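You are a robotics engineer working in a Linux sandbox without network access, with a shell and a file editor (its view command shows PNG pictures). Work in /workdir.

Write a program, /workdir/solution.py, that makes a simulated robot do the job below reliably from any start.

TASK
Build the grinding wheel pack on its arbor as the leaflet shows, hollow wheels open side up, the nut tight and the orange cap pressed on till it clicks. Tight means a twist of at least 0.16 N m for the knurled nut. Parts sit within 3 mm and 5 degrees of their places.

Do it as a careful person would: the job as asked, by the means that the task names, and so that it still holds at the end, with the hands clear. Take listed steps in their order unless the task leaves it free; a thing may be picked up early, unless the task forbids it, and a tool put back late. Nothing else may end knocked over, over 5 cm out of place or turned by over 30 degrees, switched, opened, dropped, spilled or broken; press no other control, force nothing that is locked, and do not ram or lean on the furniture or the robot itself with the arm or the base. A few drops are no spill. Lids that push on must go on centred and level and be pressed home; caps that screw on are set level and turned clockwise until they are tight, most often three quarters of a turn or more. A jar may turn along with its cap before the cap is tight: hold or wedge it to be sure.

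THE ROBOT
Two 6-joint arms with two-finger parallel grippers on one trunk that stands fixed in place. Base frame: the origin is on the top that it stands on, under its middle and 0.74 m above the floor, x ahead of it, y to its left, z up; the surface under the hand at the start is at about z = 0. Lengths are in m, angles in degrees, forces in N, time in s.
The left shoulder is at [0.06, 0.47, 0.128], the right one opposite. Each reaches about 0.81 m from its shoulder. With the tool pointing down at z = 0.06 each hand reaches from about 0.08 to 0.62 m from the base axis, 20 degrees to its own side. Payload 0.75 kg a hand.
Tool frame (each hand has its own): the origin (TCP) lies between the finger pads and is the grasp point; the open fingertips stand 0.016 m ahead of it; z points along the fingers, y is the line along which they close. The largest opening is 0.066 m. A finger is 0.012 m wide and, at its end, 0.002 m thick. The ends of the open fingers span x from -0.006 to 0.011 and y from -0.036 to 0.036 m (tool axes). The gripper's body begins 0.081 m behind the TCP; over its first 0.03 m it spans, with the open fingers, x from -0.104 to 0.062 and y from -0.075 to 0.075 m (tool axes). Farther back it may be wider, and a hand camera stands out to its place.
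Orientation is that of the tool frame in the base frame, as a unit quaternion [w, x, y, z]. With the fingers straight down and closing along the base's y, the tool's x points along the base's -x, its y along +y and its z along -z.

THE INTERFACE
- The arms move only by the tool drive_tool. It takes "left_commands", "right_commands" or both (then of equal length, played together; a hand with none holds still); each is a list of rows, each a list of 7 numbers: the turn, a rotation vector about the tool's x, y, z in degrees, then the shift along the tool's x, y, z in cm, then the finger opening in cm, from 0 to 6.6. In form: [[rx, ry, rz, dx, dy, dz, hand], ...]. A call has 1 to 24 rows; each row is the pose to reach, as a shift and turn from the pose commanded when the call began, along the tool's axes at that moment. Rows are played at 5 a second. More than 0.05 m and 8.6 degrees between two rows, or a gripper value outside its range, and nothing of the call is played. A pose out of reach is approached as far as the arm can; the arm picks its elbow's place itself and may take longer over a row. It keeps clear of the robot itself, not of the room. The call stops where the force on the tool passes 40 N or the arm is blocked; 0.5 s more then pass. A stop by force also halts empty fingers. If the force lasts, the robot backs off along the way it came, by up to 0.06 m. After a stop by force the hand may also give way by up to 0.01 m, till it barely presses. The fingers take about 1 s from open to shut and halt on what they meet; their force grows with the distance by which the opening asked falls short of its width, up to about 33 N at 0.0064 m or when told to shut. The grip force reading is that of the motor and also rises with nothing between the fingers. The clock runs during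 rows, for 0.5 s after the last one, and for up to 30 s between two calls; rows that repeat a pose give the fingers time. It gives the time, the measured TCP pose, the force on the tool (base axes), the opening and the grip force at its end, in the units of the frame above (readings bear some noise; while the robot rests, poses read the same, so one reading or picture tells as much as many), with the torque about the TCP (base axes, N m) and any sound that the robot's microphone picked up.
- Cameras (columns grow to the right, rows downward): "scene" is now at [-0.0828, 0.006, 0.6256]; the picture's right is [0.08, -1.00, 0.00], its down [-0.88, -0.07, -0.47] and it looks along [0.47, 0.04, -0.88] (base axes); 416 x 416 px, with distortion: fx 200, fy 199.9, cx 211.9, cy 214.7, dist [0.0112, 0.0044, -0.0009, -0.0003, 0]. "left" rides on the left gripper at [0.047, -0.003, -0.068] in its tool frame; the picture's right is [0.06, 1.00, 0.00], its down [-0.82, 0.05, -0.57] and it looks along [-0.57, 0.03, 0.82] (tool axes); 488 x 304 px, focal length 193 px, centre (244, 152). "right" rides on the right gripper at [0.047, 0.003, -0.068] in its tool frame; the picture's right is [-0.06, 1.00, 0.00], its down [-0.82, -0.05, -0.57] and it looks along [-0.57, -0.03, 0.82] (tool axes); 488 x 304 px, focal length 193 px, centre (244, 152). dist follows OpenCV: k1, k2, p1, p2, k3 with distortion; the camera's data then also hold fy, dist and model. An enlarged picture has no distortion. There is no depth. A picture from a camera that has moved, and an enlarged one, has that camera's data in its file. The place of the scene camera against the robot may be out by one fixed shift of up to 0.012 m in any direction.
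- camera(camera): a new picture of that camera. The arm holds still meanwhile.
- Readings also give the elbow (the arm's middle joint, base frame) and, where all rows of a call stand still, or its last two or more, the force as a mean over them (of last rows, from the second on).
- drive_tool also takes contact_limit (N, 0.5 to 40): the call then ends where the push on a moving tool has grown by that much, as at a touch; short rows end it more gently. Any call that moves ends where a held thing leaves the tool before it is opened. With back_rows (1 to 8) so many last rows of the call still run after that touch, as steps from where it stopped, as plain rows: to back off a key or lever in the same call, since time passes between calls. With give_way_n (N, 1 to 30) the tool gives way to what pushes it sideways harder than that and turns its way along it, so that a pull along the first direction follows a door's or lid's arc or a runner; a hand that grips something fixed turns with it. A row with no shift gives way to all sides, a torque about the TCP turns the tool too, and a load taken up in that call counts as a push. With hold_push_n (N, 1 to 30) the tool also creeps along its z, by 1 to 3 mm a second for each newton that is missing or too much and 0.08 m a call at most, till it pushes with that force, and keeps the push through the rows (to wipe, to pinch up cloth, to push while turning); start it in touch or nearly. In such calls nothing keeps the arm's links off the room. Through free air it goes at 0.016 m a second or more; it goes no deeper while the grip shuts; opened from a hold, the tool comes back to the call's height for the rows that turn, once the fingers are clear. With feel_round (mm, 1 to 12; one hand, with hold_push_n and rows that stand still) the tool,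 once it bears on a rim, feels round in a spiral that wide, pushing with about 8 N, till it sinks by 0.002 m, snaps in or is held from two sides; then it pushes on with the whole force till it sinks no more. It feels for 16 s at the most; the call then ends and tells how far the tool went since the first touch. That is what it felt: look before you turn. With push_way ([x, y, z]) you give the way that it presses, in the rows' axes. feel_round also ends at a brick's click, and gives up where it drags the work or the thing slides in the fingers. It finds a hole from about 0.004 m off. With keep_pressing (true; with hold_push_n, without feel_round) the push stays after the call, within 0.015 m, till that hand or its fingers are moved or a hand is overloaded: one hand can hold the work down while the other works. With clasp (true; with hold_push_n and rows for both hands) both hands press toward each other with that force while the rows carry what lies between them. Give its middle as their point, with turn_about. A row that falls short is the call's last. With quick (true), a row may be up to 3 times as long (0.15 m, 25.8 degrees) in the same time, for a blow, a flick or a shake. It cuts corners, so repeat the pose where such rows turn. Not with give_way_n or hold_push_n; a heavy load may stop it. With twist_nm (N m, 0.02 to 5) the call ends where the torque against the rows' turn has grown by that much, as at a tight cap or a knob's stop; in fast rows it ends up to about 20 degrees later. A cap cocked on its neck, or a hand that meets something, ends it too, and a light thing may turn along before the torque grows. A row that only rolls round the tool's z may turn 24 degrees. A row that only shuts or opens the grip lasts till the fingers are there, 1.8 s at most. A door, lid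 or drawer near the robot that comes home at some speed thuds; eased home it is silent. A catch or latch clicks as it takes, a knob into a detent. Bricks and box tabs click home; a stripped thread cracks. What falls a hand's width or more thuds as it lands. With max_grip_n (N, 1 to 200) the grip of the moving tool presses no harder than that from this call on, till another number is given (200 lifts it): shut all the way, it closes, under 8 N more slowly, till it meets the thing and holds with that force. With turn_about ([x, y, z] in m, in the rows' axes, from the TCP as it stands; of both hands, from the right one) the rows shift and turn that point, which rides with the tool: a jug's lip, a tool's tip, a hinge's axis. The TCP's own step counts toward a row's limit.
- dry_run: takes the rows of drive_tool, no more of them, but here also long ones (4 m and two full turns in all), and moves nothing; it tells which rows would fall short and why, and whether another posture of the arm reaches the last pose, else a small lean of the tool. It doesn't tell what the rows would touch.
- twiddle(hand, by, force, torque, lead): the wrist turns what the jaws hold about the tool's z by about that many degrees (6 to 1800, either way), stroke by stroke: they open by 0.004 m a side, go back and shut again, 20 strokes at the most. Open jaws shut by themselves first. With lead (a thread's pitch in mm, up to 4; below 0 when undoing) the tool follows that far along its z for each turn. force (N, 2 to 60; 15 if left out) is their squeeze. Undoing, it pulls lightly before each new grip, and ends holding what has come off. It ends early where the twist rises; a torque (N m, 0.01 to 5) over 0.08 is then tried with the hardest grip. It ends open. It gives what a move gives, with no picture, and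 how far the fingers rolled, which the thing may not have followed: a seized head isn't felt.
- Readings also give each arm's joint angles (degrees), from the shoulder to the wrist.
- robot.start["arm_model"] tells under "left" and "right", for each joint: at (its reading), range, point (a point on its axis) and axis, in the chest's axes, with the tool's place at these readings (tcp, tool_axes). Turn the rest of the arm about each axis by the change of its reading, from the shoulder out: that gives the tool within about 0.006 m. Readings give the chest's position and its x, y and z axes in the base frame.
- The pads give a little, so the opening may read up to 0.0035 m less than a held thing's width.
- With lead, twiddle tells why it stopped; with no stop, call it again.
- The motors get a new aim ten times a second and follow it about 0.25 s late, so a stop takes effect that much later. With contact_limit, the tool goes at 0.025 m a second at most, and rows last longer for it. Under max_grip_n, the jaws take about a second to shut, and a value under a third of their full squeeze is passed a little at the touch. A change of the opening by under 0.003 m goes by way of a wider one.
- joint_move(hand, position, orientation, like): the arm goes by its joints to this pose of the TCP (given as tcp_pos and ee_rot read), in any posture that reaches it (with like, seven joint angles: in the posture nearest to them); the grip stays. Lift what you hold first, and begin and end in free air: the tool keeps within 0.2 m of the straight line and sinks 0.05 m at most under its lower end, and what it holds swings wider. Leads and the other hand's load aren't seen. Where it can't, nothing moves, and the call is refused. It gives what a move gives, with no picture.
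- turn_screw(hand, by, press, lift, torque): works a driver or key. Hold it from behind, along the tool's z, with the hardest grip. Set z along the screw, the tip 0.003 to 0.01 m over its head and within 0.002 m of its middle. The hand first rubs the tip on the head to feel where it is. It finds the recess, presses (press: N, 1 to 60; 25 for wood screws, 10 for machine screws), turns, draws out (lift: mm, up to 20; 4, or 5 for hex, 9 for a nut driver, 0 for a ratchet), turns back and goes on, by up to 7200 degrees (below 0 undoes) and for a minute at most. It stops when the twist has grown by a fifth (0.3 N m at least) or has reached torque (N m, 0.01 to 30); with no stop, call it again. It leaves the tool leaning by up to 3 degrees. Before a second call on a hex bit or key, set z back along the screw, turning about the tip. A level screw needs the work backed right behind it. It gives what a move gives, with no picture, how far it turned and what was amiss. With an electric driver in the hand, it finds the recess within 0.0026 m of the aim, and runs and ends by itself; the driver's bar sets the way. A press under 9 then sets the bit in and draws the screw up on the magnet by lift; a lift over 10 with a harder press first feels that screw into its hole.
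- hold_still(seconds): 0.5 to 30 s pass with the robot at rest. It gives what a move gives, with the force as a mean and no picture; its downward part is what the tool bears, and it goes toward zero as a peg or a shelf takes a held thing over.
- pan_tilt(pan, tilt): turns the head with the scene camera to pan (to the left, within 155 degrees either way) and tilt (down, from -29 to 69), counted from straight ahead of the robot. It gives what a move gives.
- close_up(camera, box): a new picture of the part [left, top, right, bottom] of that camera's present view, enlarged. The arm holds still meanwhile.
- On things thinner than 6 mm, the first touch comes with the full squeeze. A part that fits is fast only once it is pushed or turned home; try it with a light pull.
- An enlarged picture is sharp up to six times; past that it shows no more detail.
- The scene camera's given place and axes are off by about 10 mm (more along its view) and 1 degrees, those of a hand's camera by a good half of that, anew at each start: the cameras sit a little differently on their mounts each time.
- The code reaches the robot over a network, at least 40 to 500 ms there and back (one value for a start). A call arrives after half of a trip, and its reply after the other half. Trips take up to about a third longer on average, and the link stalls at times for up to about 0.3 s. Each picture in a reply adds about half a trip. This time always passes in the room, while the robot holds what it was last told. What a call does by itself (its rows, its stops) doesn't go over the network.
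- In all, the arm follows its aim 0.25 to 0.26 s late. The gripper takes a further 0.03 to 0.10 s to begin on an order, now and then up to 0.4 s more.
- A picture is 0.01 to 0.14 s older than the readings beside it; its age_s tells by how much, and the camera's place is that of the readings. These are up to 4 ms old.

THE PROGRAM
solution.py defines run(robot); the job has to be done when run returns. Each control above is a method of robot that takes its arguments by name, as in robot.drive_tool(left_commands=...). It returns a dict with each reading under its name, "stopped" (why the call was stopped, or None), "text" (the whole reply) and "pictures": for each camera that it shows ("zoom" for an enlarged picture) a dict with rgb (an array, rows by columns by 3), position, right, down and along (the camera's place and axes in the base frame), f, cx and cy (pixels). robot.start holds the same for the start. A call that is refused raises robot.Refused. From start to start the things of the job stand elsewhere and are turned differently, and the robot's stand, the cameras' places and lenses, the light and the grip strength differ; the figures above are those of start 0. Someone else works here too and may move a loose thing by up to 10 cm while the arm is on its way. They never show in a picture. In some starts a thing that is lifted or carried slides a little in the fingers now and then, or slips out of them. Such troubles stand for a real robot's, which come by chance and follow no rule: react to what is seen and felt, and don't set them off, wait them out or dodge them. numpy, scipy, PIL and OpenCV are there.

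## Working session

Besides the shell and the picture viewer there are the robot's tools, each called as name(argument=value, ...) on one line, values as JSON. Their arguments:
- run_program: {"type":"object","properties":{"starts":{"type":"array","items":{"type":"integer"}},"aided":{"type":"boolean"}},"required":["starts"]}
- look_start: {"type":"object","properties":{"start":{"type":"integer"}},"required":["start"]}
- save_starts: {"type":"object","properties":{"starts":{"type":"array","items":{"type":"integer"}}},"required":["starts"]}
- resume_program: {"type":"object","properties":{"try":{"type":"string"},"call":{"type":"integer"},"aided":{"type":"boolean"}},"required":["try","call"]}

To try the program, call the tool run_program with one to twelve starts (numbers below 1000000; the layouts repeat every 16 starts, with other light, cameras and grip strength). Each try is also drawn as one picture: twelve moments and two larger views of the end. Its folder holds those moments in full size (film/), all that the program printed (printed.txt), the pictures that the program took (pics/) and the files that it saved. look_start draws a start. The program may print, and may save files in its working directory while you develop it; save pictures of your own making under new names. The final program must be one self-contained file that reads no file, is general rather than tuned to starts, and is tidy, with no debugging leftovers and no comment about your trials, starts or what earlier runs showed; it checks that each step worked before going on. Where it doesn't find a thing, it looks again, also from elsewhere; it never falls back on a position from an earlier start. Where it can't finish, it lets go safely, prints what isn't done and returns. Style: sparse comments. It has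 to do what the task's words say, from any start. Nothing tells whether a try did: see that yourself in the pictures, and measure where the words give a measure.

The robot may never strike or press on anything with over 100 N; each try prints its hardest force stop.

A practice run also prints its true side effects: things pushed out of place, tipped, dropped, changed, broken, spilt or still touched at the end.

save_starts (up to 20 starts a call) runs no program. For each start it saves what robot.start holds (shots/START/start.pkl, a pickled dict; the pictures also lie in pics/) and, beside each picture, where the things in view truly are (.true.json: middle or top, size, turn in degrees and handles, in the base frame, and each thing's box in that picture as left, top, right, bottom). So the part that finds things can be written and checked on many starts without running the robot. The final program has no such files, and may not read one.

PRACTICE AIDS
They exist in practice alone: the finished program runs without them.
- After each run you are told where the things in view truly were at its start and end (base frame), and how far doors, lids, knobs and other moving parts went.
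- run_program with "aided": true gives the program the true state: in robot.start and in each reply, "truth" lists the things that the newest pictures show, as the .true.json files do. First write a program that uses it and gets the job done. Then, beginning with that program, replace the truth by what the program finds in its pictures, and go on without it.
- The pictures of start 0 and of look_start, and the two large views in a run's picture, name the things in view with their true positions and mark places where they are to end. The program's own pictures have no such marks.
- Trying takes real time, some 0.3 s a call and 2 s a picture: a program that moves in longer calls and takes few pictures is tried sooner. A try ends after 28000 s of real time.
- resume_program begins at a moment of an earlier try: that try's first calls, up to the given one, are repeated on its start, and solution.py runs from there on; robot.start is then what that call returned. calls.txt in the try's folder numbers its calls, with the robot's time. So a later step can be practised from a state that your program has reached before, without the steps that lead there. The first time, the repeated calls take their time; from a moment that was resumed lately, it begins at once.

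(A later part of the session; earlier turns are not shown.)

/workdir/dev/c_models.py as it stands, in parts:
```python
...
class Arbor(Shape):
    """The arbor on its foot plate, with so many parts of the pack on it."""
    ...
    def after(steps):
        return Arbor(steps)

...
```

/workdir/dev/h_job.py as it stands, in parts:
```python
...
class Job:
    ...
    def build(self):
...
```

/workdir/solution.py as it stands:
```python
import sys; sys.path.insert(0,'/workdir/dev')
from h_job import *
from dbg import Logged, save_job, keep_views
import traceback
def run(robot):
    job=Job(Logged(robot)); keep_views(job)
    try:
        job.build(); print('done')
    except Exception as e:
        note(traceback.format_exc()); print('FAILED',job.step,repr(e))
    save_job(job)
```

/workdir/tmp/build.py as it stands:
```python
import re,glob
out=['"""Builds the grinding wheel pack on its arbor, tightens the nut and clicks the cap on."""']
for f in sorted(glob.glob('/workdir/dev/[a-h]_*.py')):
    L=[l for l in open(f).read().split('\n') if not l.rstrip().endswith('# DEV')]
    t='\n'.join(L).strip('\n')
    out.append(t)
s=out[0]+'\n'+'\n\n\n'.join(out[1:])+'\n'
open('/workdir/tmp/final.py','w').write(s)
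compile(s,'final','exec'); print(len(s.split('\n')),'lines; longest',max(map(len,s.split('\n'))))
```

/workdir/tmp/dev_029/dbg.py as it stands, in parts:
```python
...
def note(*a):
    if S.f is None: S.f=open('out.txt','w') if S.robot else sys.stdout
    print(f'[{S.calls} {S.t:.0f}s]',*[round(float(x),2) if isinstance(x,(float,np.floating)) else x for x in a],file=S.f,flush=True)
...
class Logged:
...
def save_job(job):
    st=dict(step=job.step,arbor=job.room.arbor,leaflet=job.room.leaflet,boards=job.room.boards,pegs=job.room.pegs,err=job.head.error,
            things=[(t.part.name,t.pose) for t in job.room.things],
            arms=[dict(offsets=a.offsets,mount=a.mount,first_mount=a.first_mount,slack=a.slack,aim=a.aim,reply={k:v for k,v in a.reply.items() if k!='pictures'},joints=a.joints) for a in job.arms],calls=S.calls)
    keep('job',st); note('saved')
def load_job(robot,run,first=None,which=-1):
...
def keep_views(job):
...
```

```bash
cd /workdir; cat > tmp/resume2.py <<'EOF'
import sys; sys.path.insert(0,'/workdir/dev')
from h_job import *
from dbg import Logged, save_job, keep_views, load_job
import traceback
RUN='/workdir/runs/033_start105'
def run(robot):
    job=load_job(Logged(robot),RUN); keep_views(job)
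    job.step=9; job.room.stack=Arbor.after(9); job.released=True; job.room.things=[]
    for a in job.arms: a.aim=max(a.opening,0.04)
    job.set_up=job.make_safe
    seek=job.seek
    def once(parts,beyond=()):
        job.seek=seek
    job.seek=once
    try:
        job.build(); print('done')
    except Exception as e:
        note(traceback.format_exc()); print('FAILED',job.step,repr(e))
    save_job(job)
EOF
cp tmp/resume2.py solution.py; cat dev/d_arm.py
```

```text
from c_models import *  # DEV
from dbg import note, shot, keep  # DEV

OPEN = 0.066


class Trouble(Exception):
    pass


def camera_pose(picture):
    axes = np.array([picture["right"], picture["down"], picture["along"]]).T
    return Pose(Rotation.from_matrix(axes).as_matrix(), picture["position"])


def facing_down(yaw, lean=0):
    return turn(Z * yaw) @ DOWN @ turn(-Y * lean)


def enlarged(robot, camera, lens, local, radius):
    """A close-up of what lies within the radius of a point in the camera's frame."""
    size = np.array(lens["rgb"].shape[1::-1])
    depth = max(local[2], 0.02)
    half = size / 2 * np.clip(2 * lens["f"] * radius / depth / size[1], 1 / 6, 1)
    middle = np.clip(lens["f"] * local[:2] / depth + [lens["cx"], lens["cy"]], half, size - half)
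    box = [int(round(v)) for v in (*(middle - half), *(middle + half))]
    return robot.close_up(camera=camera, box=box)["pictures"]["zoom"]


class Arm:
    """One arm with its hand and camera. Poses are true ones: the readings less the joints' offsets."""
    JOINTS = [0, 1, 3, 4, 5, 6]

    def __init__(self, robot, side):
        self.robot, self.side, self.sign = robot, side, 1 if side == "left" else -1
        model = robot.start["arm_model"][side]
        chest = Pose(np.array(robot.start["chest axes"]).T, robot.start["chest position"])
        self.rest, self.limits = np.array(model["at"])[self.JOINTS], np.array(model["range"])[self.JOINTS]
        self.points = chest(np.array(model["point"])[self.JOINTS])
        self.axes = unit(np.array(model["axis"])[self.JOINTS] @ chest.R.T)
        self.rest_tool = chest @ Pose(Rotation.from_matrix(np.array(model["tool_axes"]).T).as_matrix(), model["tcp"])
        self.shoulder, self.home = self.points[1], Pose(DOWN, [0.27, self.sign * 0.46, 0.22])
        self.offsets, self.slack, self.aim, self.load, self.sounds = np.zeros(6), np.zeros(6), OPEN, None, ""
        self.read(robot.start)
        self.lens = robot.start["pictures"][side]
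        self.mount = self.stated_mount = self.pose.inv @ camera_pose(self.lens)

    def chain(self, joints):
        """The tool's pose at these joint angles, the Jacobian, and the joints' places."""
        link, points, axes = Pose(), [], []
        for R, point, axis in zip(turn(self.axes * (joints - self.rest)[:, None]), self.points, self.axes):
            points.append(link(point))
            axes.append(link.R @ axis)
            link = link @ Pose(R, point - R @ point)
        tool = link @ self.rest_tool
        return tool, np.vstack([np.cross(axes, tool.p - points).T, np.transpose(axes)]), points

    def heading(self, point):
        return np.degrees(np.arctan2(*(point - self.shoulder)[1::-1]))

    def solve(self, pose, joints=None):
        """The joint angles for a pose, near the given ones or else with the elbow up; None out of reach."""
        if joints is None:
            heading = self.heading(pose.p - 0.2 * pose.z)
            yaw = np.degrees(np.arctan2(-pose.R[0, 1], pose.R[1, 1]))
            joints = np.array([-self.sign * heading, 0, 90, 0, 80, self.sign * ((yaw - heading + 180) % 360 - 180)])
        for _ in range(25):
            tool, jacobian, _ = self.chain(joints)
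            miss = np.r_[pose.p - tool.p, np.radians(turn_of(pose.R @ tool.R.T))]
            if abs(miss).max() < 2e-5:
                return joints
            step = np.degrees(np.linalg.solve(jacobian.T @ jacobian + 1e-6 * np.eye(6), jacobian.T @ miss))
            joints = joints + step * min(1, 20 / abs(step).max())
        return None

    def reach(self, pose):
        """The joint angles for a pose that lies well within the arm's range, else None."""
        if norm(pose.p - 0.2 * pose.z - self.shoulder) < 0.59:
            joints = self.solve(pose)
            if joints is not None and self.allows(joints):
                return joints

    def reach_any(self, poses):
        return next((joints for joints in map(self.reach, poses) if joints is not None), None)

    def allows(self, joints):
        inside = abs(joints - self.limits.mean(1)) < np.ptp(self.limits, axis=1) / 2 - 7
        return inside.all() and joints[2] > 28 and abs(joints[3]) < 100 and joints[4] > 14

    @staticmethod
    def strain(joints):
        """How awkward a posture is."""
        return (0.15 * max(55 - joints[2], 0) + 0.15 * max(joints[2] - 142, 0) + 0.15 * max(35 - joints[4], 0)
                + 0.015 * abs(joints[3]) + 0.008 * abs(joints[5]))

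    def read(self, reply):
        self.reply = reply
        self.sounds += str(reply.get("heard") or "")
        if reply.get("heard"): note('   heard', reply["heard"])  # DEV
        w, x, y, z = reply[self.side + "_ee_rot"]
        self.joints = np.array(reply[self.side + "_joint angles"])[self.JOINTS]
        self.note_pose(Pose(Rotation.from_quat([x, y, z, w]).as_matrix(), reply[self.side + "_tcp_pos"]))
        self.opening = reply[self.side + "_opening"]
        self.force, self.torque = np.array(reply[self.side + "_ft_force"]), np.array(reply[self.side + "_ft_torque"])

    def note_pose(self, stated):
        joints = self.solve(stated, self.joints)
        self.joints = self.joints if joints is None else joints

    @property
    def pose(self):
        return self.chain(self.posture)[0]

    @property
    def posture(self):
        return self.joints + self.offsets

    @property
    def parked(self):
        return norm(self.pose.p - self.home.p) < 0.04

    def play(self):
        """Half of the band in which each joint sticks, in degrees."""
        return np.array([0.27, 1.5 * norm((self.pose.p - self.shoulder)[:2]), 0.5, 0.15, 0.2, 0.15])

    def drive(self, poses, **options):
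        rows = [[*map(float, turn_of(pose.R)), *map(float, pose.p * 100), float(self.aim * 100)] for pose in poses]
        self.read(self.robot.drive_tool(**{self.side + "_commands": rows}, **options))
        return self.reply["stopped"]

    def follow(self, path, **options):
        """Drives through these poses, leading each joint by its play. Tells why it stopped, if it did."""
        path = list(path)
        while path:
            play, before, slack = self.play(), self.joints, self.slack
            origin = self.chain(before + slack)[0].inv
            joints, turning, rows = before, before, [Pose()]
            while path and len(rows) < 21:
                joints = self.solve(path.pop(0), joints + self.offsets)
                if joints is None:
                    raise Trouble("a pose is out of reach")
                joints = joints - self.offsets
                moves = abs(joints - turning) > 0.08
                slack = np.where(moves, np.sign(joints - turning) * play, slack)
                turning = np.where(moves, joints, turning)
                rows += between(rows[-1], origin @ self.chain(joints + slack)[0], 0.047, 8)
            stopped = self.drive(rows[1:], **options)
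            self.slack = np.clip(slack + (0 if stopped else joints - self.joints), -play, play)
            moved = (abs(self.joints - before) > 0.15) & ((self.joints - before) * slack > 0)
            self.slack = np.where(moved, slack, self.slack)
            if stopped:
                note('   stopped', stopped[:90])  # DEV
                return stopped

    def move(self, target, step=0.025, **options):
        """A straight move."""
        return self.follow(between(self.pose, target, step, 5, eased), **options)

    def arc(self, first, last):
        """The postures of an even swing between two."""
        way = norm(self.chain(first)[0].p - self.chain(last)[0].p)
        return [first + (last - first) * s for s in eased(max(way / 0.03, abs(last - first).max() / 6))]

    def settle(self, target, across=1 * MM, along=2 * MM, tries=5, way=Z):
        """Moves until the tool is within these distances of the target, across and along the way."""
        for left in range(tries, -1, -1):
            miss = self.pose.p - target.p
            if norm(np.cross(miss, way)) < across and abs(miss @ way) < along \
                    and norm(turn_of(self.pose.R @ target.R.T)) < 1.2:
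                return True
            if not left or self.move(target):
                return False
            note('   settle', (self.pose.p - target.p) / MM, turn_of(self.pose.R @ target.R.T), self.force)  # DEV

    def nudge(self, by):
        return self.drive([Pose(p=by @ self.pose.R)])

    def ease(self):
        """Takes back a downward push, so that the hand won't spring on when it lets go."""
        for _ in range(6):
            if self.force[2] > 4:
                self.nudge(Z * min(self.force[2], 20) * MM)

    def roll(self, degrees, pace=23.5, **options):
        steps = np.linspace(0, degrees, int(abs(degrees) / pace) + 2)[1:]
        return self.drive([Pose(turn(Z * step)) for step in steps], **options)

    def fingers(self, opening):
        self.aim = min(opening, OPEN)
        self.drive([Pose()] * 2)

    def spans(self, part):
        """Whether the shut fingers stand as far apart as the part is wide."""
        return abs(self.opening + 1 * MM - 2 * part.radius) < 4 * MM

    def snap(self, picture):
        self.note_pose(camera_pose(picture) @ self.stated_mount.inv)
        tool = self.pose
        view = View(picture, tool @ self.mount)
        for side in (1, -1):
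            points = finger_points(self.opening, side)
            for near, far in ((16, -3), (-3, -24), (-24, -42)):
                piece = points[(points[:, 2] < (near + 1) * MM) & (points[:, 2] > (far - 1) * MM)]
                view.free[view.silhouette(tool(piece), 3)] = 0
        return view

    def look(self, point, radius):
        return self.snap(enlarged(self.robot, self.side, self.lens, (self.pose @ self.mount).inv(point), radius))

    def find_mount(self):
        """Finds how the camera truly sits, from the fingertips in its picture."""
        picture = enlarged(self.robot, self.side, self.lens, Z * 0.09, 0.042)
        view, fingers = View(picture, self.stated_mount), Fingers(self.opening)
        light = np.clip((view.image.max(2) - 0.2) / 0.15, 0, 1)
        outline = View(dict(picture, rgb=np.uint8(np.dstack([light] * 3) * 200 + 30)), view.pose)
        shifts = shifts_round(view, Z * 16 * MM, 22 * MM, 1.5 * MM, np.arange(-22, 23, 2) * MM)
        seen = Pose(p=shifts[scan(outline, fingers, Pose(), shifts, view.f / 96).argmax()])
        seen = refine(outline, fingers, seen, [4, 3, 2, 2], (20 * MM, 0.5))
        seen = refine(view, fingers, seen, [1.5, 1, 1, 1], (20 * MM, 2), prior=Pose())
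        self.mount = self.first_mount = seen.inv @ self.stated_mount
        note('mount', self.side, seen.p / MM, turn_of(seen.R), match(view, fingers, seen)[0])  # DEV
        return match(view, fingers, seen)[0] > 0.6


def eased(steps):
    """Shares of a way of so many steps, with a gentle start and end."""
    if steps <= 2:
        return np.linspace(0, 1, int(np.ceil(max(steps, 1))) + 1)[1:]
    speed = np.r_[0.5, np.ones(int(np.ceil(steps)) - 1), 0.5]
    return np.cumsum(speed) / speed.sum()


def between(start, end, step, degrees, spacing=lambda steps: np.linspace(0, 1, int(steps) + 2)[1:]):
    spin = turn_of(end.R @ start.R.T)
    shares = spacing(max(norm(end.p - start.p) / step, norm(spin) / degrees))
    return [Pose(turn(spin * s) @ start.R, start.p + (end.p - start.p) * s) for s in shares]


def calibrate(arms, sightings, arbor, yaw):
    """Fits the joints' offsets and the arbor's place to the hands' sightings of the arbor."""
    spread = np.tile([0.6, 0.7, 0.7, 1.5, 1.5, 3, 0.5, 0.5, 0.5, 0.5, 0.5, 0.5], 2)

    def unpack(values):
        for arm, own in zip(arms, values[3:].reshape(2, 12)):
            arm.offsets, arm.mount = own[:6], Pose(turn(own[6:9]), own[9:] * MM) @ arm.first_mount
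        return Pose(turn(Z * values[2]), [values[0] * MM, values[1] * MM, 0])

    def misfit(values):
        place, misses = unpack(values), [values[3:] / spread, [(values[2] - yaw) / 0.3]]
        for arm, joints, seen in sightings:
            seen = arm.chain(joints + arm.offsets)[0] @ arm.mount @ seen
            misses += [(seen(Z * 0.1) - place(Z * 0.1)) / (0.6 * MM), turn_of(seen.R @ place.R.T) / 0.25]
        return np.concatenate(misses)

    fit = least_squares(misfit, np.r_[arbor.p[:2] / MM, yaw, np.zeros(24)], loss="soft_l1", max_nfev=25)
    note('calibrated', fit.x[:3], fit.x[3:15], fit.x[15:], 'worst', abs(fit.fun[25:]).max())  # DEV
    return unpack(fit.x)


class Head:
    def __init__(self, robot):
        self.robot, self.lens, self.error = robot, robot.start["pictures"]["scene"], Pose()

    def look(self, point, radius):
        picture = enlarged(self.robot, "scene", self.lens, (self.error @ camera_pose(self.lens)).inv(point), radius)
        return View(picture, self.error @ camera_pose(picture))
```

resume_program(try="032_start105", call=533)

```text
start 105: the program ran to its end; ended at 1395 s after 216 calls; force stops 0; side effects: none; picture: runs/036_start105/film.png
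truly, at the start (base frame, m): back flange middle [0.105, -0.096, 0.023], turned -102.0 degrees; flat grinding wheel middle [0.201, 0.161, 0.023], turned -90.0 degrees; short spacer middle [0.282, 0.321, 0.023], turned -90.0 degrees; pointed grinding wheel middle [0.281, 0.241, 0.023], turned -90.0 degrees; long spacer middle [0.164, -0.015, 0.015], turned -175.0 degrees; dish grinding wheel middle [0.112, 0.223, 0.007], turned 5.0 degrees; short spacer middle [0.167, -0.191, 0.023], turned -102.0 degrees; cup grinding wheel middle [0.347, 0.007, 0.01], turned -157.0 degrees; clamp collar middle [0.201, 0.241, 0.023], turned -90.0 degrees; knurled nut middle [0.344, 0.076, 0.01], turned -163.0 degrees; thread cap middle [0.055, -0.299, 0.008], turned 58.0 degrees; peg board middle [0.241, 0.241, 0.012], turned -90.0 degrees; peg board middle [0.128, -0.183, 0.012], turned -102.0 degrees; wheel pack leaflet middle [0.532, -0.032, 0.133], turned -84.0 degrees
truly, at the end (base frame, m): flat grinding wheel middle [0.217, 0.04, 0.058], turned -30.0 degrees; pointed grinding wheel middle [0.217, 0.04, 0.078], turned -152.0 degrees; dish grinding wheel middle [0.217, 0.04, 0.109], turned 10.0 degrees; cup grinding wheel middle [0.217, 0.04, 0.13], turned -170.0 degrees; clamp collar middle [0.217, 0.04, 0.133], turned -54.0 degrees; knurled nut middle [0.217, 0.04, 0.148], turned 106.0 degrees; thread cap middle [0.217, 0.04, 0.169], turned -149.0 degrees; peg board middle [0.241, 0.241, 0.012], turned -90.0 degrees; work shorts middle [0.09, -0.702, 0.032], its own corners (two of the hem, then the upper outer ends) [[0.045, -0.694, 0.001], [0.056, -0.807, 0.001], [0.165, -0.816, 0.006], [0.185, -0.695, 0.002]], the middle of its top edge [0.122, -0.777, 0.001],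 19% lying open; peg board middle [0.128, -0.183, 0.012], turned -102.0 degrees; shipping label middle [0.375, 0.805, 0.075], turned -90.0 degrees; label feeder middle [0.401, 0.805, 0.038], turned -90.0 degrees
done
```

```bash
cd /workdir; grep -v -e settle -e twist -e track -e rival -e rested runs/036_start105/out.txt | cut -c1-170 | head -120
```

```text
[2 1023s] STEP 9 knurled nut
[5 1030s]   on arbor 0.55 [-0.1  0.6  0.3] 0.29 at seat 0.55
[6 1030s]   on arbor 0.56 [-0.1  0.8  0.5] 0.99 at seat 0.55
[10 1039s]   on arbor 0.59 [ 0.  -0.3  0.4] 2.36 at seat 0.58
[10 1039s] SPINS
[14 1048s]   on arbor 0.56 [0.1 0.7 0.5] 1.56 at seat 0.55
[17 1052s]   on arbor 0.6 [-0.1  0.6  0.4] 0.34 at seat 0.6
[24 1060s]   in hand 0.02 [-0.   0.5 11.7] 0.05 free 0.54 [-4.1  0.   9.3] 0.47 was [ 0.  0. 11.] 28.1
[27 1066s]   set down [ 65.  155.   10.3] 179.79 [-1.2  0.7  1.5]
[30 1070s]   inspect knurled nut 0.54 0.32 alike 0.54 179.79
[30 1070s]   grasp left lean 37.5 142.5 [109.9  19.  117.6 -34.4  68.6 -39.7]
[33 1078s]   inspect knurled nut 0.61 9.83 alike 0.62 178.65
[33 1078s]   grasp left lean 37.5 142.5 [110.5  17.6 119.9 -37.1  65.9 -42. ]
[39 1085s]   at grip [-0.   0.5 -0.7] [-1.5 -1.4  2.2]
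[40 1086s]   shut 29.0 [1.8 1.1 7.9]
[43 1089s]   in hand 0.67 [1.4 0.2 8.5] 0.19 free 0.74 [2.2 0.2 7.5] 0.57 was [1.8 0.  7.9] 29.0
[47 1100s]   set down [ 64.2 154.4  16.8] 96.86 [-0.9 -0.9  2.4]
[50 1103s]   inspect knurled nut 0.45 89.86 alike 0.42 91.27
[50 1103s]   grasp left lean 48.15 45.0 [  80.3   34.1   93.8   15.5   98.  -143.3]
[54 1118s]   inspect knurled nut 0.64 89.84 alike 0.63 90.02
[54 1118s]   grasp left lean 46.94 45.0 [  80.3   33.3   94.5   15.8   96.7 -142.2]
[59 1124s]   at grip [-0.3 -0.4 -1. ] [ 0.9 -6.4 -2.5]
[60 1126s]   shut 29.0 [ 4.3 -0.1 10.1]
[63 1128s]   in hand 0.59 [5.2 0.1 9.8] 0.02 free 0.14 [-5.7  2.   6.5] 90.2 was [ 4.3 -0.  10.1] 29.0
[67 1140s]   in hand 0.54 [ 4.8  0.1 10. ] 0.41 free 0.59 [ 4.4 -0.1 10.8] 1.55 was [5.2 0.1 9.8] 29.0
[67 1140s]   arbor offset [-1.5 -0.5  1.2] 0.65
[69 1143s]   over tip [0.1 0.3 5.5] [ 5.6 -8.3  0.3]
[70 1148s]   lowered True 154.0 152.82 [0.7 0.3] [ 6.1 -8.1 -0.7] 29.0
[71 1149s]   lowered True 147.0 150.28 [ 0.9 -0.3] [-4.6  5.1 -1.1] 29.0
[72 1151s]   lowered True 147.0 145.46 [-0.8  1. ] [-4.9  6.1 -4.1] 28.4
[75 1154s]   on arbor 0.57 [-1.7 -0.5 11. ] 0.77 at seat 0.12
[78 1160s]   on arbor 0.61 [-0.4 -0.1  9.8] 1.92 at seat 0.14
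[82 1172s]   stroke 145.08 -104.5 [0.7 1.1] [-0.4 -3.6 -0.2] False [-0.1  0.7 -1.1]
[85 1177s]   on arbor 0.53 [-0.2 -0.3  8.9] 1.85 at seat 0.14
[91 1190s]   stroke 144.56 -104.61 [0.7 1.3] [ 0.8 -6.2 -0.3] False [ 1.2  0.9 -0.4]
[95 1196s]   on arbor 0.5 [-0.3 -0.1  7.5] 1.67 at seat 0.08
[101 1207s]   stroke 144.91 -104.75 [0.5 0.9] [ 0.9 -0.4  3. ] False [ 1.3  0.7 -5.8]
[106 1214s]   on arbor 0.54 [-0.3 -0.2  6.7] 1.45 at seat 0.08
[111 1224s]   stroke 145.26 -104.13 [0.9 1.3] [0.9 1.7 1.2] False [ 1.7  0.9 -4.3]
[116 1231s]   on arbor 0.53 [-0.6 -0.   5.7] 1.4 at seat 0.06
[122 1244s]   stroke 145.01 -104.48 [0.7 1.1] [ 3.2 -2.4  3.8] False [ 2.2  0.6 -4.1]
[127 1250s]   on arbor 0.53 [-0.4 -0.2  4.8] 1.77 at seat 0.13
[133 1264s]   stroke 145.16 -104.7 [0.7 0.5] [-1.4 10.6  0.7] False [6.5 1.2 0.7]
[136 1268s]   on arbor 0.49 [-0.3 -0.4  3.8] 1.64 at seat 0.41
[141 1279s]   stroke 145.61 -104.18 [0.6 1. ] [-1.2  6.4  0.4] False [ 1.2  0.9 -0.3]
[144 1284s]   on arbor 0.44 [-0.4 -0.3  3. ] 1.53 at seat 0.41
[147 1292s]   stroke 145.62 -104.08 [0.9 1.1] [-0.6  1.1  0.8] False [ 1.7  0.7 -0.1]
[150 1297s]   on arbor 0.42 [-0.4 -0.2  1.9] 1.92 at seat 0.39
[155 1307s]   stroke 145.42 -47.76 [1.1 0.6] [ 0.3 -1.7  1.1] True [ 0.8  1.3 -0.6]
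[158 1312s]   on arbor 0.45 [-0.4 -0.2  0.5] 0.49 at seat 0.45
[168 1323s]   stroke 144.85 122.33 [0.6 0.4] [-3.7  3.5 -0.4] True [-2.6 -3.7 -0.2]
[173 1328s]   on arbor 0.59 [-1.  -0.7  2.4] 1.72 at seat 0.58
[173 1328s] STEP 10 orange cap
[176 1334s] leaflet [439.7 -37.9  -0.3] 0.82 boards [array([239.8, 241.4,   0. ]), array([ 127.2, -178.7,    0. ])] 11
[188 1334s]   found orange cap 0.63 [  56.2 -293.8   10.7] 2.38
[188 1334s]   grasp right lean 16.77 15.0 [ 89.7  -4.3 141.9   1.4  59.2   9.1]
[190 1350s]   inspect orange cap 0.8 2.47 alike 0.78 1.57
[190 1350s]   grasp right lean 15.0 15.0 [ 89.1  -6.1 143.6   1.5  57.4   3.9]
[196 1357s]   at grip [-0.7 -0.7  0.1] [0.  1.  2.2]
[197 1359s]   shut 20.9 [ 1.4 -0.4 10.8]
[200 1361s]   in hand 0.57 [ 2.2  0.8 11.9] 0.38 free 0.58 [ 2.2  0.7 11.8] 1.16 was [ 1.4 -0.  10.8] 20.9
[203 1369s]   in hand 0.14 [ 1.   2.5 11.8] 0.04 free 0.44 [ 2.1  0.7 12.1] 0.7 was [ 2.2  0.8 11.9] 21.1
[203 1369s]   arbor offset [-0.4  0.2 -0.6] 0.67
[204 1370s]   over tip [-0.2  0.1  6.5] [ 1.7 11.8  2.9]
[205 1374s]   lowered True 159.77 161.86 [ 0.  -1.2] [ -2.6 -11.4  -0.7] 21.1
[206 1375s]    press [ -4.9  -3.1 180.5] [-1.3 -4.8  3.2]
[207 1376s]    press [ -5.   -3.  180.3] [-0.3  0.8 11.4]
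[208 1377s]    press [ -5.   -3.  180.2] [-1.   0.7 12.4]
[209 1378s]    heard snap
[209 1378s]    press [ -5.2  -3.8 179.3] [-1.8 -4.  12.5]
[213 1382s]   on arbor 0.53 [-0.5  0.7  1.3] 0.23 at seat 0.53
[216 1395s] saved
```

```bash
cd /workdir; grep twist runs/036_start105/out.txt | cut -c1-100; python3 tmp/build.py; cp tmp/final.py solution.py; wc -l solution.py; python3 -m pyflakes solution.py 2>&1 | head; grep -n -e "note(" -e "shot(" -e DEV -e "open(" solution.py | head; cp solution.py tmp/final_v2.py
```

```text
[163 1318s]    twist 141.45 1.3 0.8 28.4
[164 1319s]    twist 137.62 2.6 0.8 28.3
[165 1320s]    twist 133.81 3.3 0.8 28.3
[166 1321s]    twist 130.0 3.5 0.8 28.3
[167 1322s]    twist 125.04 -0.3 0.8 27.7
[168 1323s]    twist 122.33 5.8 0.8 27.7
1752 lines; longest 120
1751 solution.py
python3.13: No module named pyflakes
1276:        self.take_note(find_parts(views, PACK[self.step:]))
1278:    def take_note(self, fits):
1309:                self.take_note(find_parts([view], PACK[self.step:]))
```

run_program(starts=[200,201,202,203,204,205,206,207,208,209])

```text
start 200: the program ran to its end; ended at 721 s after 471 calls; force stops 0; side effects: none; picture: runs/037_start200/film.png
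truly, at the start (base frame, m): back flange middle [0.04, -0.181, 0.023], turned -74.0 degrees; flat grinding wheel middle [0.078, 0.134, 0.023], turned -99.0 degrees; short spacer middle [0.182, 0.279, 0.023], turned -99.0 degrees; pointed grinding wheel middle [0.17, 0.2, 0.023], turned -99.0 degrees; long spacer middle [0.253, -0.133, 0.01], turned -80.0 degrees; dish grinding wheel middle [0.113, 0.325, 0.018], turned -116.0 degrees; short spacer middle [0.139, -0.235, 0.023], turned -74.0 degrees; cup grinding wheel middle [0.221, 0.024, 0.01], turned 45.0 degrees; clamp collar middle [0.091, 0.213, 0.023], turned -99.0 degrees; knurled nut middle [0.0, 0.152, 0.01], turned 83.0 degrees; thread cap middle [0.092, -0.088, 0.008], turned -6.0 degrees; wheel pack leaflet middle [0.438, 0.053, 0.133], turned -88.0 degrees; shipping label middle [0.275, 0.755, 0.075], turned -90.0 degrees; peg board middle [0.101, -0.246, 0.012], turned -74.0 degrees; label feeder middle [0.301, 0.755, 0.038], turned -90.0 degrees; peg board middle [0.13, 0.207, 0.012], turned -99.0 degrees
truly, at the end (base frame, m): flat grinding wheel middle [0.117, -0.01, 0.058], turned -72.0 degrees; pointed grinding wheel middle [0.117, -0.01, 0.078], turned -104.0 degrees; dish grinding wheel middle [0.117, -0.01, 0.109], turned 1.0 degrees; cup grinding wheel middle [0.117, -0.01, 0.13], turned -21.0 degrees; clamp collar middle [0.117, -0.01, 0.133], turned -96.0 degrees; knurled nut middle [0.117, -0.01, 0.148], turned 41.0 degrees; thread cap middle [0.117, -0.01, 0.169], turned 38.0 degrees; shipping label middle [0.275, 0.755, 0.075], turned -90.0 degrees; peg board middle [0.101, -0.246, 0.012], turned -74.0 degrees; label feeder middle [0.301, 0.755, 0.038], turned -90.0 degrees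; peg board middle [0.13, 0.207, 0.012], turned -99.0 degrees
The pack is built, the nut is tight and the cap has clicked.

start 201: the program ran to its end; ended at 715 s after 428 calls; force stops 0; side effects: none; picture: runs/037_start201/film.png
truly, at the start (base frame, m): back flange middle [0.105, -0.096, 0.023], turned -102.0 degrees; flat grinding wheel middle [0.201, 0.161, 0.023], turned -90.0 degrees; short spacer middle [0.282, 0.32, 0.023], turned -90.0 degrees; pointed grinding wheel middle [0.281, 0.24, 0.023], turned -90.0 degrees; long spacer middle [0.164, -0.015, 0.015], turned -175.0 degrees; dish grinding wheel middle [0.112, 0.223, 0.007], turned 5.0 degrees; short spacer middle [0.167, -0.191, 0.023], turned -102.0 degrees; cup grinding wheel middle [0.347, 0.007, 0.01], turned -157.0 degrees; clamp collar middle [0.201, 0.241, 0.023], turned -90.0 degrees; knurled nut middle [0.344, 0.076, 0.01], turned -163.0 degrees; thread cap middle [0.055, -0.299, 0.008], turned 58.0 degrees; peg board middle [0.241, 0.241, 0.012], turned -90.0 degrees; peg board middle [0.128, -0.183, 0.012], turned -102.0 degrees; wheel pack leaflet middle [0.532, -0.033, 0.133], turned -85.0 degrees
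truly, at the end (base frame, m): flat grinding wheel middle [0.217, 0.04, 0.058], turned -34.0 degrees; short spacer middle [0.217, 0.04, 0.068], turned 156.0 degrees; pointed grinding wheel middle [0.217, 0.04, 0.078], turned -169.0 degrees; dish grinding wheel middle [0.217, 0.04, 0.109], turned 18.0 degrees; cup grinding wheel middle [0.217, 0.04, 0.13], turned -176.0 degrees; clamp collar middle [0.217, 0.04, 0.133], turned -25.0 degrees; knurled nut middle [0.217, 0.04, 0.148], turned -171.0 degrees; thread cap middle [0.217, 0.04, 0.169], turned -170.0 degrees; peg board middle [0.241, 0.241, 0.012], turned -90.0 degrees; work shorts middle [0.089, -0.702, 0.032], its own corners (two of the hem, then the upper outer ends) [[0.045, -0.694, 0.001], [0.055, -0.807, 0.001], [0.164, -0.816, 0.006], [0.185, -0.695, 0.002]], the middle of its top edge [0.122, -0.777, 0.001], 19% lying open; peg board middle [0.128, -0.183, 0.012], turned -102.0 degrees; label feeder middle [0.401, 0.805, 0.038], turned -90.0 degrees
The pack is built, the nut is tight and the cap has clicked.

start 202: the program ran to its end; ended at 693 s after 459 calls; force stops 0; side effects: none; picture: runs/037_start202/film.png
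truly, at the start (base frame, m): back flange middle [0.135, -0.144, 0.023], turned -77.0 degrees; flat grinding wheel middle [0.23, 0.104, 0.023], turned -93.0 degrees; short spacer middle [0.318, 0.26, 0.023], turned -93.0 degrees; pointed grinding wheel middle [0.314, 0.18, 0.023], turned -93.0 degrees; long spacer middle [0.393, -0.033, 0.01], turned 91.0 degrees; dish grinding wheel middle [0.284, 0.345, 0.007], turned -88.0 degrees; short spacer middle [0.231, -0.204, 0.023], turned -77.0 degrees; cup grinding wheel middle [0.139, -0.316, 0.021], turned -85.0 degrees; clamp collar middle [0.234, 0.184, 0.023], turned -93.0 degrees; knurled nut middle [0.234, -0.339, 0.01], turned 144.0 degrees; thread cap middle [0.372, -0.194, 0.008], turned -179.0 degrees; peg board middle [0.192, -0.213, 0.012], turned -77.0 degrees; wheel pack leaflet middle [0.572, -0.076, 0.133], turned -100.0 degrees; shipping label middle [0.425, 0.755, 0.075], turned -90.0 degrees; peg board middle [0.274, 0.182, 0.012], turned -93.0 degrees; label feeder middle [0.451, 0.755, 0.038], turned -90.0 degrees
truly, at the end (base frame, m): flat grinding wheel middle [0.267, -0.01, 0.058], turned -90.0 degrees; short spacer middle [0.267, -0.01, 0.068], turned 164.0 degrees; pointed grinding wheel middle [0.267, -0.01, 0.078], turned -148.0 degrees; long spacer middle [0.267, -0.01, 0.093], turned 99.0 degrees; dish grinding wheel middle [0.267, -0.01, 0.109], turned 170.0 degrees; cup grinding wheel middle [0.267, -0.01, 0.13], turned 151.0 degrees; clamp collar middle [0.267, -0.01, 0.133], turned -31.0 degrees; knurled nut middle [0.267, -0.01, 0.148], turned 112.0 degrees; thread cap middle [0.267, -0.01, 0.169], turned 81.0 degrees; peg board middle [0.192, -0.213, 0.012], turned -77.0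 degrees; peg board middle [0.274, 0.182, 0.012], turned -93.0 degrees; shipping label middle [0.425, 0.755, 0.075], turned -90.0 degrees; work shorts middle [0.14, -0.752, 0.032], its own corners (two of the hem, then the upper outer ends) [[0.095, -0.744, 0.001], [0.106, -0.857, 0.001], [0.215, -0.866, 0.006], [0.235, -0.745, 0.002]], the middle of its top edge [0.172, -0.827, 0.001], 19% lying open; label feeder middle [0.451, 0.755, 0.038], turned -90.0 degrees
The pack is built, the nut is tight and the cap has clicked.

start 203: the program ran to its end; ended at 690 s after 430 calls; force stops 0; side effects: none; picture: runs/037_start203/film.png
truly, at the start (base frame, m): back flange middle [0.171, -0.151, 0.023], turned -97.0 degrees; flat grinding wheel middle [0.207, 0.103, 0.023], turned -95.0 degrees; short spacer middle [0.3, 0.255, 0.023], turned -95.0 degrees; pointed grinding wheel middle [0.293, 0.176, 0.023], turned -95.0 degrees; long spacer middle [0.104, 0.185, 0.01], turned -106.0 degrees; dish grinding wheel middle [0.211, 0.349, 0.007], turned 131.0 degrees; short spacer middle [0.24, -0.241, 0.023], turned -97.0 degrees; cup grinding wheel middle [0.318, -0.164, 0.01], turned 141.0 degrees; clamp collar middle [0.214, 0.182, 0.023], turned -95.0 degrees; knurled nut middle [0.143, -0.008, 0.01], turned -176.0 degrees; thread cap middle [0.327, 0.003, 0.008], turned 122.0 degrees; peg board middle [0.254, 0.179, 0.012], turned -95.0 degrees; wheel pack leaflet middle [0.522, -0.066, 0.133], turned -97.0 degrees; peg board middle [0.2, -0.236, 0.012], turned -97.0 degrees
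truly, at the end (base frame, m): flat grinding wheel middle [0.217, -0.01, 0.058], turned -127.0 degrees; short spacer middle [0.217, -0.01, 0.068], turned -15.0 degrees; pointed grinding wheel middle [0.217, -0.01, 0.078], turned 118.0 degrees; dish grinding wheel middle [0.217, -0.01, 0.109], turned -44.0 degrees; cup grinding wheel middle [0.217, -0.01, 0.13], turned -175.0 degrees; clamp collar middle [0.217, -0.01, 0.133], turned 155.0 degrees; knurled nut middle [0.217, -0.01, 0.148], turned -15.0 degrees; thread cap middle [0.217, -0.01, 0.169], turned 155.0 degrees; peg board middle [0.2, -0.236, 0.012], turned -97.0 degrees; shipping label middle [0.375, 0.755, 0.075], turned -90.0 degrees; peg board middle [0.253, 0.179, 0.012], turned -95.0 degrees; label feeder middle [0.401, 0.755, 0.038], turned -90.0 degrees; work shorts middle [0.089, -0.752, 0.032], its own corners (two of the hem, then the upper outer ends) [[0.045, -0.744, 0.001], [0.055, -0.857, 0.001], [0.164, -0.866, 0.006], [0.185, -0.745, 0.002]], the middle of its top edge [0.122, -0.827, 0.001], 19% lying open
The pack is built, the nut is tight and the cap has clicked.

start 204: the program ran to its end; ended at 675 s after 400 calls; force stops 0; side effects: none; picture: runs/037_start204/film.png
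truly, at the start (base frame, m): back flange middle [0.161, -0.179, 0.023], turned -76.0 degrees; flat grinding wheel middle [0.273, 0.1, 0.023], turned -100.0 degrees; short spacer middle [0.38, 0.244, 0.023], turned -100.0 degrees; pointed grinding wheel middle [0.366, 0.165, 0.023], turned -100.0 degrees; long spacer middle [0.196, -0.034, 0.01], turned -126.0 degrees; dish grinding wheel middle [0.28, 0.333, 0.007], turned -20.0 degrees; short spacer middle [0.257, -0.237, 0.023], turned -76.0 degrees; cup grinding wheel middle [0.295, -0.335, 0.02], turned -12.0 degrees; clamp collar middle [0.287, 0.179, 0.023], turned -100.0 degrees; knurled nut middle [0.375, -0.089, 0.01], turned 76.0 degrees; thread cap middle [0.37, -0.148, 0.008], turned -10.0 degrees; peg board middle [0.219, -0.247, 0.012], turned -76.0 degrees; wheel pack leaflet middle [0.577, -0.051, 0.133], turned -101.0 degrees; shipping label middle [0.425, 0.755, 0.075], turned -90.0 degrees; label feeder middle [0.451, 0.755, 0.038], turned -90.0 degrees; peg board middle [0.327, 0.172, 0.012], turned -100.0 degrees
truly, at the end (base frame, m): flat grinding wheel middle [0.267, -0.01, 0.058], turned -122.0 degrees; short spacer middle [0.267, -0.01, 0.068], turned 156.0 degrees; pointed grinding wheel middle [0.267, -0.01, 0.078], turned -145.0 degrees; dish grinding wheel middle [0.267, -0.01, 0.109], turned -54.0 degrees; cup grinding wheel middle [0.267, -0.01, 0.13], turned 66.0 degrees; clamp collar middle [0.267, -0.01, 0.133], turned 102.0 degrees; knurled nut middle [0.267, -0.01, 0.148], turned 92.0 degrees; thread cap middle [0.267, -0.01, 0.169], turned 3.0 degrees; peg board middle [0.219, -0.247, 0.012], turned -76.0 degrees; shipping label middle [0.425, 0.755, 0.075], turned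 -90.0 degrees; peg board middle [0.326, 0.172, 0.012], turned -100.0 degrees; work shorts middle [0.139, -0.752, 0.032], its own corners (two of the hem, then the upper outer ends) [[0.095, -0.744, 0.001], [0.105, -0.857, 0.001], [0.214, -0.866, 0.006], [0.235, -0.745, 0.002]], the middle of its top edge [0.172, -0.827, 0.001], 19% lying open; label feeder middle [0.451, 0.755, 0.038], turned -90.0 degrees
The pack is built, the nut is tight and the cap has clicked.

start 205: the program ran to its end; ended at 680 s after 439 calls; force stops 0; side effects: none; picture: runs/037_start205/film.png
truly, at the start (base frame, m): back flange middle [0.204, -0.168, 0.023], turned -76.0 degrees; flat grinding wheel middle [0.226, 0.089, 0.023], turned -67.0 degrees; short spacer middle [0.238, 0.268, 0.023], turned -67.0 degrees; pointed grinding wheel middle [0.269, 0.194, 0.023], turned -67.0 degrees; long spacer middle [0.322, -0.109, 0.015], turned -128.0 degrees; dish grinding wheel middle [0.149, 0.276, 0.015], turned 90.0 degrees; short spacer middle [0.301, -0.227, 0.023], turned -76.0 degrees; cup grinding wheel middle [0.173, -0.313, 0.01], turned 136.0 degrees; clamp collar middle [0.195, 0.163, 0.023], turned -67.0 degrees; knurled nut middle [0.297, -0.047, 0.02], turned 107.0 degrees; thread cap middle [0.4, -0.225, 0.008], turned -39.0 degrees; peg board middle [0.262, -0.236, 0.012], turned -76.0 degrees; wheel pack leaflet middle [0.591, -0.09, 0.133], turned -100.0 degrees; shipping label middle [0.425, 0.755, 0.075], turned -90.0 degrees; label feeder middle [0.451, 0.755, 0.038], turned -90.0 degrees; peg board middle [0.232, 0.179, 0.012], turned -67.0 degrees
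truly, at the end (base frame, m): flat grinding wheel middle [0.267, -0.01, 0.058], turned -103.0 degrees; pointed grinding wheel middle [0.267, -0.01, 0.078], turned -160.0 degrees; dish grinding wheel middle [0.267, -0.01, 0.109], turned -28.0 degrees; cup grinding wheel middle [0.267, -0.01, 0.13], turned -3.0 degrees; clamp collar middle [0.267, -0.01, 0.133], turned -18.0 degrees; knurled nut middle [0.267, -0.01, 0.148], turned 19.0 degrees; thread cap middle [0.267, -0.01, 0.169], turned -1.0 degrees; peg board middle [0.262, -0.237, 0.012], turned -76.0 degrees; peg board middle [0.232, 0.179, 0.012], turned -67.0 degrees; shipping label middle [0.425, 0.755, 0.075], turned -90.0 degrees; work shorts middle [0.139, -0.752, 0.032], its own corners (two of the hem, then the upper outer ends) [[0.095, -0.744, 0.001], [0.105, -0.857, 0.001], [0.214, -0.866, 0.006], [0.235, -0.745, 0.002]], the middle of its top edge [0.172, -0.827, 0.001], 19% lying open; label feeder middle [0.451, 0.755, 0.038], turned -90.0 degrees
The pack is built, the nut is tight and the cap has clicked.

start 206: the program ran to its end; ended at 752 s after 423 calls; force stops 0; side effects: none; picture: runs/037_start206/film.png
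truly, at the start (base frame, m): back flange middle [0.151, -0.134, 0.023], turned -107.0 degrees; flat grinding wheel middle [0.083, 0.098, 0.023], turned -94.0 degrees; short spacer middle [0.174, 0.252, 0.023], turned -94.0 degrees; pointed grinding wheel middle [0.168, 0.172, 0.023], turned -94.0 degrees; long spacer middle [0.062, 0.338, 0.01], turned 30.0 degrees; dish grinding wheel middle [0.174, 0.031, 0.014], turned 116.0 degrees; short spacer middle [0.204, -0.234, 0.023], turned -107.0 degrees; cup grinding wheel middle [0.236, -0.055, 0.01], turned -7.0 degrees; clamp collar middle [0.088, 0.178, 0.023], turned -94.0 degrees; knurled nut middle [0.106, -0.333, 0.016], turned 88.0 degrees; thread cap middle [0.025, -0.184, 0.008], turned -104.0 degrees; peg board middle [0.128, 0.175, 0.012], turned -94.0 degrees; wheel pack leaflet middle [0.444, -0.047, 0.133], turned -89.0 degrees; peg board middle [0.166, -0.223, 0.012], turned -107.0 degrees
truly, at the end (base frame, m): flat grinding wheel middle [0.117, -0.01, 0.058], turned -73.0 degrees; pointed grinding wheel middle [0.117, -0.01, 0.078], turned -95.0 degrees; dish grinding wheel middle [0.117, -0.01, 0.109], turned 34.0 degrees; cup grinding wheel middle [0.117, -0.01, 0.13], turned 13.0 degrees; clamp collar middle [0.117, -0.01, 0.133], turned -67.0 degrees; knurled nut middle [0.117, -0.01, 0.148], turned 27.0 degrees; thread cap middle [0.117, -0.01, 0.169], turned -120.0 degrees; shipping label middle [0.275, 0.755, 0.075], turned -90.0 degrees; peg board middle [0.166, -0.223, 0.012], turned -107.0 degrees; label feeder middle [0.301, 0.755, 0.038], turned -90.0 degrees; peg board middle [0.128, 0.175, 0.012], turned -94.0 degrees
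The pack is built, the nut is tight and the cap has clicked.

start 207: the program ran to its end; ended at 1272 s after 764 calls; force stops 0; side effects: none; picture: runs/037_start207/film.png
truly, at the start (base frame, m): back flange middle [0.171, -0.114, 0.023], turned -104.0 degrees; flat grinding wheel middle [0.175, 0.126, 0.023], turned -76.0 degrees; short spacer middle [0.213, 0.301, 0.023], turned -76.0 degrees; pointed grinding wheel middle [0.233, 0.223, 0.023], turned -76.0 degrees; long spacer middle [0.375, -0.098, 0.01], turned 90.0 degrees; dish grinding wheel middle [0.086, 0.25, 0.012], turned 105.0 degrees; short spacer middle [0.229, -0.212, 0.023], turned -104.0 degrees; cup grinding wheel middle [0.052, -0.315, 0.01], turned -101.0 degrees; clamp collar middle [0.155, 0.204, 0.023], turned -76.0 degrees; knurled nut middle [0.259, -0.269, 0.017], turned 68.0 degrees; thread cap middle [0.35, -0.036, 0.008], turned 121.0 degrees; peg board middle [0.19, -0.202, 0.012], turned -104.0 degrees; peg board middle [0.194, 0.214, 0.012], turned -76.0 degrees; wheel pack leaflet middle [0.515, 0.111, 0.133], turned -89.0 degrees
truly, at the end (base frame, m): flat grinding wheel middle [0.267, -0.01, 0.058], turned -62.0 degrees; short spacer middle [0.267, -0.01, 0.068], turned -14.0 degrees; pointed grinding wheel middle [0.267, -0.01, 0.078], turned -81.0 degrees; long spacer middle [0.267, -0.01, 0.093], turned 99.0 degrees; dish grinding wheel middle [0.267, -0.01, 0.109], turned -147.0 degrees; short spacer middle [0.267, -0.01, 0.115], turned -177.0 degrees; cup grinding wheel middle [0.267, -0.01, 0.13], turned 93.0 degrees; clamp collar middle [0.267, -0.01, 0.133], turned 157.0 degrees; knurled nut middle [0.267, -0.01, 0.148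], turned 142.0 degrees; thread cap middle [0.267, -0.01, 0.169], turned 60.0 degrees; peg board middle [0.194, 0.214, 0.012], turned -76.0 degrees; peg board middle [0.191, -0.201, 0.012], turned -104.0 degrees; shipping label middle [0.425, 0.755, 0.075], turned -90.0 degrees; work shorts middle [0.14, -0.752, 0.032], its own corners (two of the hem, then the upper outer ends) [[0.095, -0.744, 0.001], [0.106, -0.857, 0.001], [0.215, -0.866, 0.006], [0.235, -0.745, 0.002]], the middle of its top edge [0.172, -0.827, 0.001], 19% lying open; label feeder middle [0.451, 0.755, 0.038], turned -90.0 degrees; wheel pack leaflet middle [0.515, 0.111, 0.133], turned -89.0 degrees
The pack is built, the nut is tight and the cap has clicked.

start 208: the program ran to its end; ended at 786 s after 465 calls; force stops 0; side effects: none; picture: runs/037_start208/film.png
truly, at the start (base frame, m): back flange middle [0.315, -0.136, 0.023], turned -93.0 degrees; flat grinding wheel middle [0.182, 0.151, 0.023], turned -109.0 degrees; short spacer middle [0.31, 0.276, 0.023], turned -109.0 degrees; pointed grinding wheel middle [0.284, 0.2, 0.023], turned -109.0 degrees; long spacer middle [0.337, -0.01, 0.01], turned -91.0 degrees; dish grinding wheel middle [0.207, 0.38, 0.007], turned 31.0 degrees; short spacer middle [0.39, -0.221, 0.023], turned -93.0 degrees; cup grinding wheel middle [0.138, -0.193, 0.01], turned 29.0 degrees; clamp collar middle [0.208, 0.226, 0.023], turned -109.0 degrees; knurled nut middle [0.178, -0.316, 0.01], turned 24.0 degrees; thread cap middle [0.274, -0.097, 0.013], turned -17.0 degrees; peg board middle [0.351, -0.218, 0.012], turned -93.0 degrees; peg board middle [0.246, 0.213, 0.012], turned -109.0 degrees; wheel pack leaflet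 middle [0.575, -0.007, 0.133], turned -97.0 degrees
truly, at the end (base frame, m): back flange middle [0.267, -0.01, 0.049], turned 170.0 degrees; flat grinding wheel middle [0.267, -0.01, 0.058], turned -101.0 degrees; short spacer middle [0.267, -0.01, 0.068], turned -22.0 degrees; pointed grinding wheel middle [0.267, -0.01, 0.078], turned -118.0 degrees; long spacer middle [0.267, -0.01, 0.093], turned -71.0 degrees; dish grinding wheel middle [0.267, -0.01, 0.109], turned -140.0 degrees; short spacer middle [0.267, -0.01, 0.115], turned -8.0 degrees; cup grinding wheel middle [0.267, -0.01, 0.13], turned -47.0 degrees; clamp collar middle [0.267, -0.01, 0.133], turned -84.0 degrees; knurled nut middle [0.267, -0.01, 0.148], turned -176.0 degrees; thread cap middle [0.267, -0.01, 0.169], turned -177.0 degrees; peg board middle [0.246, 0.214, 0.012], turned -109.0 degrees; peg board middle [0.351, -0.218, 0.012], turned -93.0 degrees; shipping label middle [0.425, 0.755, 0.075], turned -90.0 degrees; work shorts middle [0.139, -0.752, 0.032], its own corners (two of the hem, then the upper outer ends) [[0.095, -0.744, 0.001], [0.105, -0.857, 0.001], [0.214, -0.866, 0.006], [0.235, -0.745, 0.002]], the middle of its top edge [0.172, -0.827, 0.001], 19% lying open; label feeder middle [0.451, 0.755, 0.038], turned -90.0 degrees
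The pack is built, the nut is tight and the cap has clicked.

start 209: the program ran to its end; ended at 668 s after 401 calls; force stops 0; side effects: none; picture: runs/037_start209/film.png
truly, at the start (base frame, m): back flange middle [0.17, -0.161, 0.023], turned -93.0 degrees; flat grinding wheel middle [0.166, 0.153, 0.023], turned -98.0 degrees; short spacer middle [0.266, 0.301, 0.023], turned -98.0 degrees; pointed grinding wheel middle [0.256, 0.221, 0.023], turned -98.0 degrees; long spacer middle [0.103, 0.0, 0.01], turned -140.0 degrees; dish grinding wheel middle [0.203, 0.364, 0.012], turned 51.0 degrees; short spacer middle [0.245, -0.246, 0.023], turned -93.0 degrees; cup grinding wheel middle [0.293, -0.068, 0.01], turned -162.0 degrees; clamp collar middle [0.177, 0.232, 0.023], turned -98.0 degrees; knurled nut middle [0.05, -0.142, 0.01], turned 34.0 degrees; thread cap middle [0.237, -0.294, 0.018], turned -137.0 degrees; peg board middle [0.205, -0.243, 0.012], turned -93.0 degrees; shipping label middle [0.325, 0.755, 0.075], turned -90.0 degrees; wheel pack leaflet middle [0.472, 0.046, 0.133], turned -96.0 degrees; label feeder middle [0.351, 0.755, 0.038], turned -90.0 degrees; peg board middle [0.216, 0.227, 0.012], turned -98.0 degrees
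truly, at the end (base frame, m): flat grinding wheel middle [0.167, -0.01, 0.058], turned -101.0 degrees; short spacer middle [0.167, -0.01, 0.115], turned 154.0 degrees; pointed grinding wheel middle [0.167, -0.01, 0.078], turned -126.0 degrees; dish grinding wheel middle [0.167, -0.01, 0.109], turned -116.0 degrees; cup grinding wheel middle [0.167, -0.01, 0.13], turned -139.0 degrees; clamp collar middle [0.167, -0.01, 0.133], turned -74.0 degrees; knurled nut middle [0.167, -0.01, 0.148], turned 29.0 degrees; thread cap middle [0.167, -0.01, 0.169], turned -60.0 degrees; peg board middle [0.206, -0.243, 0.012], turned -93.0 degrees; peg board middle [0.216, 0.227, 0.012], turned -97.0 degrees; shipping label middle [0.325, 0.755, 0.075], turned -90.0 degrees; label feeder middle [0.351, 0.755, 0.038], turned -90.0 degrees; work shorts middle [0.04, -0.752, 0.032], its own corners (two of the hem, then the upper outer ends) [[-0.005, -0.744, 0.001], [0.006, -0.857, 0.001], [0.115, -0.866, 0.006], [0.135, -0.745, 0.002]], the middle of its top edge [0.072, -0.827, 0.001], 19% lying open
The pack is built, the nut is tight and the cap has clicked.
```

```bash
cd /workdir; ls runs/037_start207 runs/037_start207/film; ls runs/037_start207/pics | wc -l; head -5 runs/037_start207/calls.txt; cat runs/037_start207/printed.txt
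```

```text
runs/037_start207:
calls.txt
film
film.png
pics
printed.txt
solution.py

runs/037_start207/film:
00_0s.png
01_42s.png
02_89s.png
03_155s.png
04_220s.png
05_306s.png
06_386s.png
07_542s.png
08_751s.png
09_928s.png
10_1092s.png
11_1272s.png
528
1 3.2 s drive_tool
2 3.4 s close_up
3 7.0 s drive_tool
4 7.1 s close_up
5 7.5 s close_up
The pack is built, the nut is tight and the cap has clicked.
```

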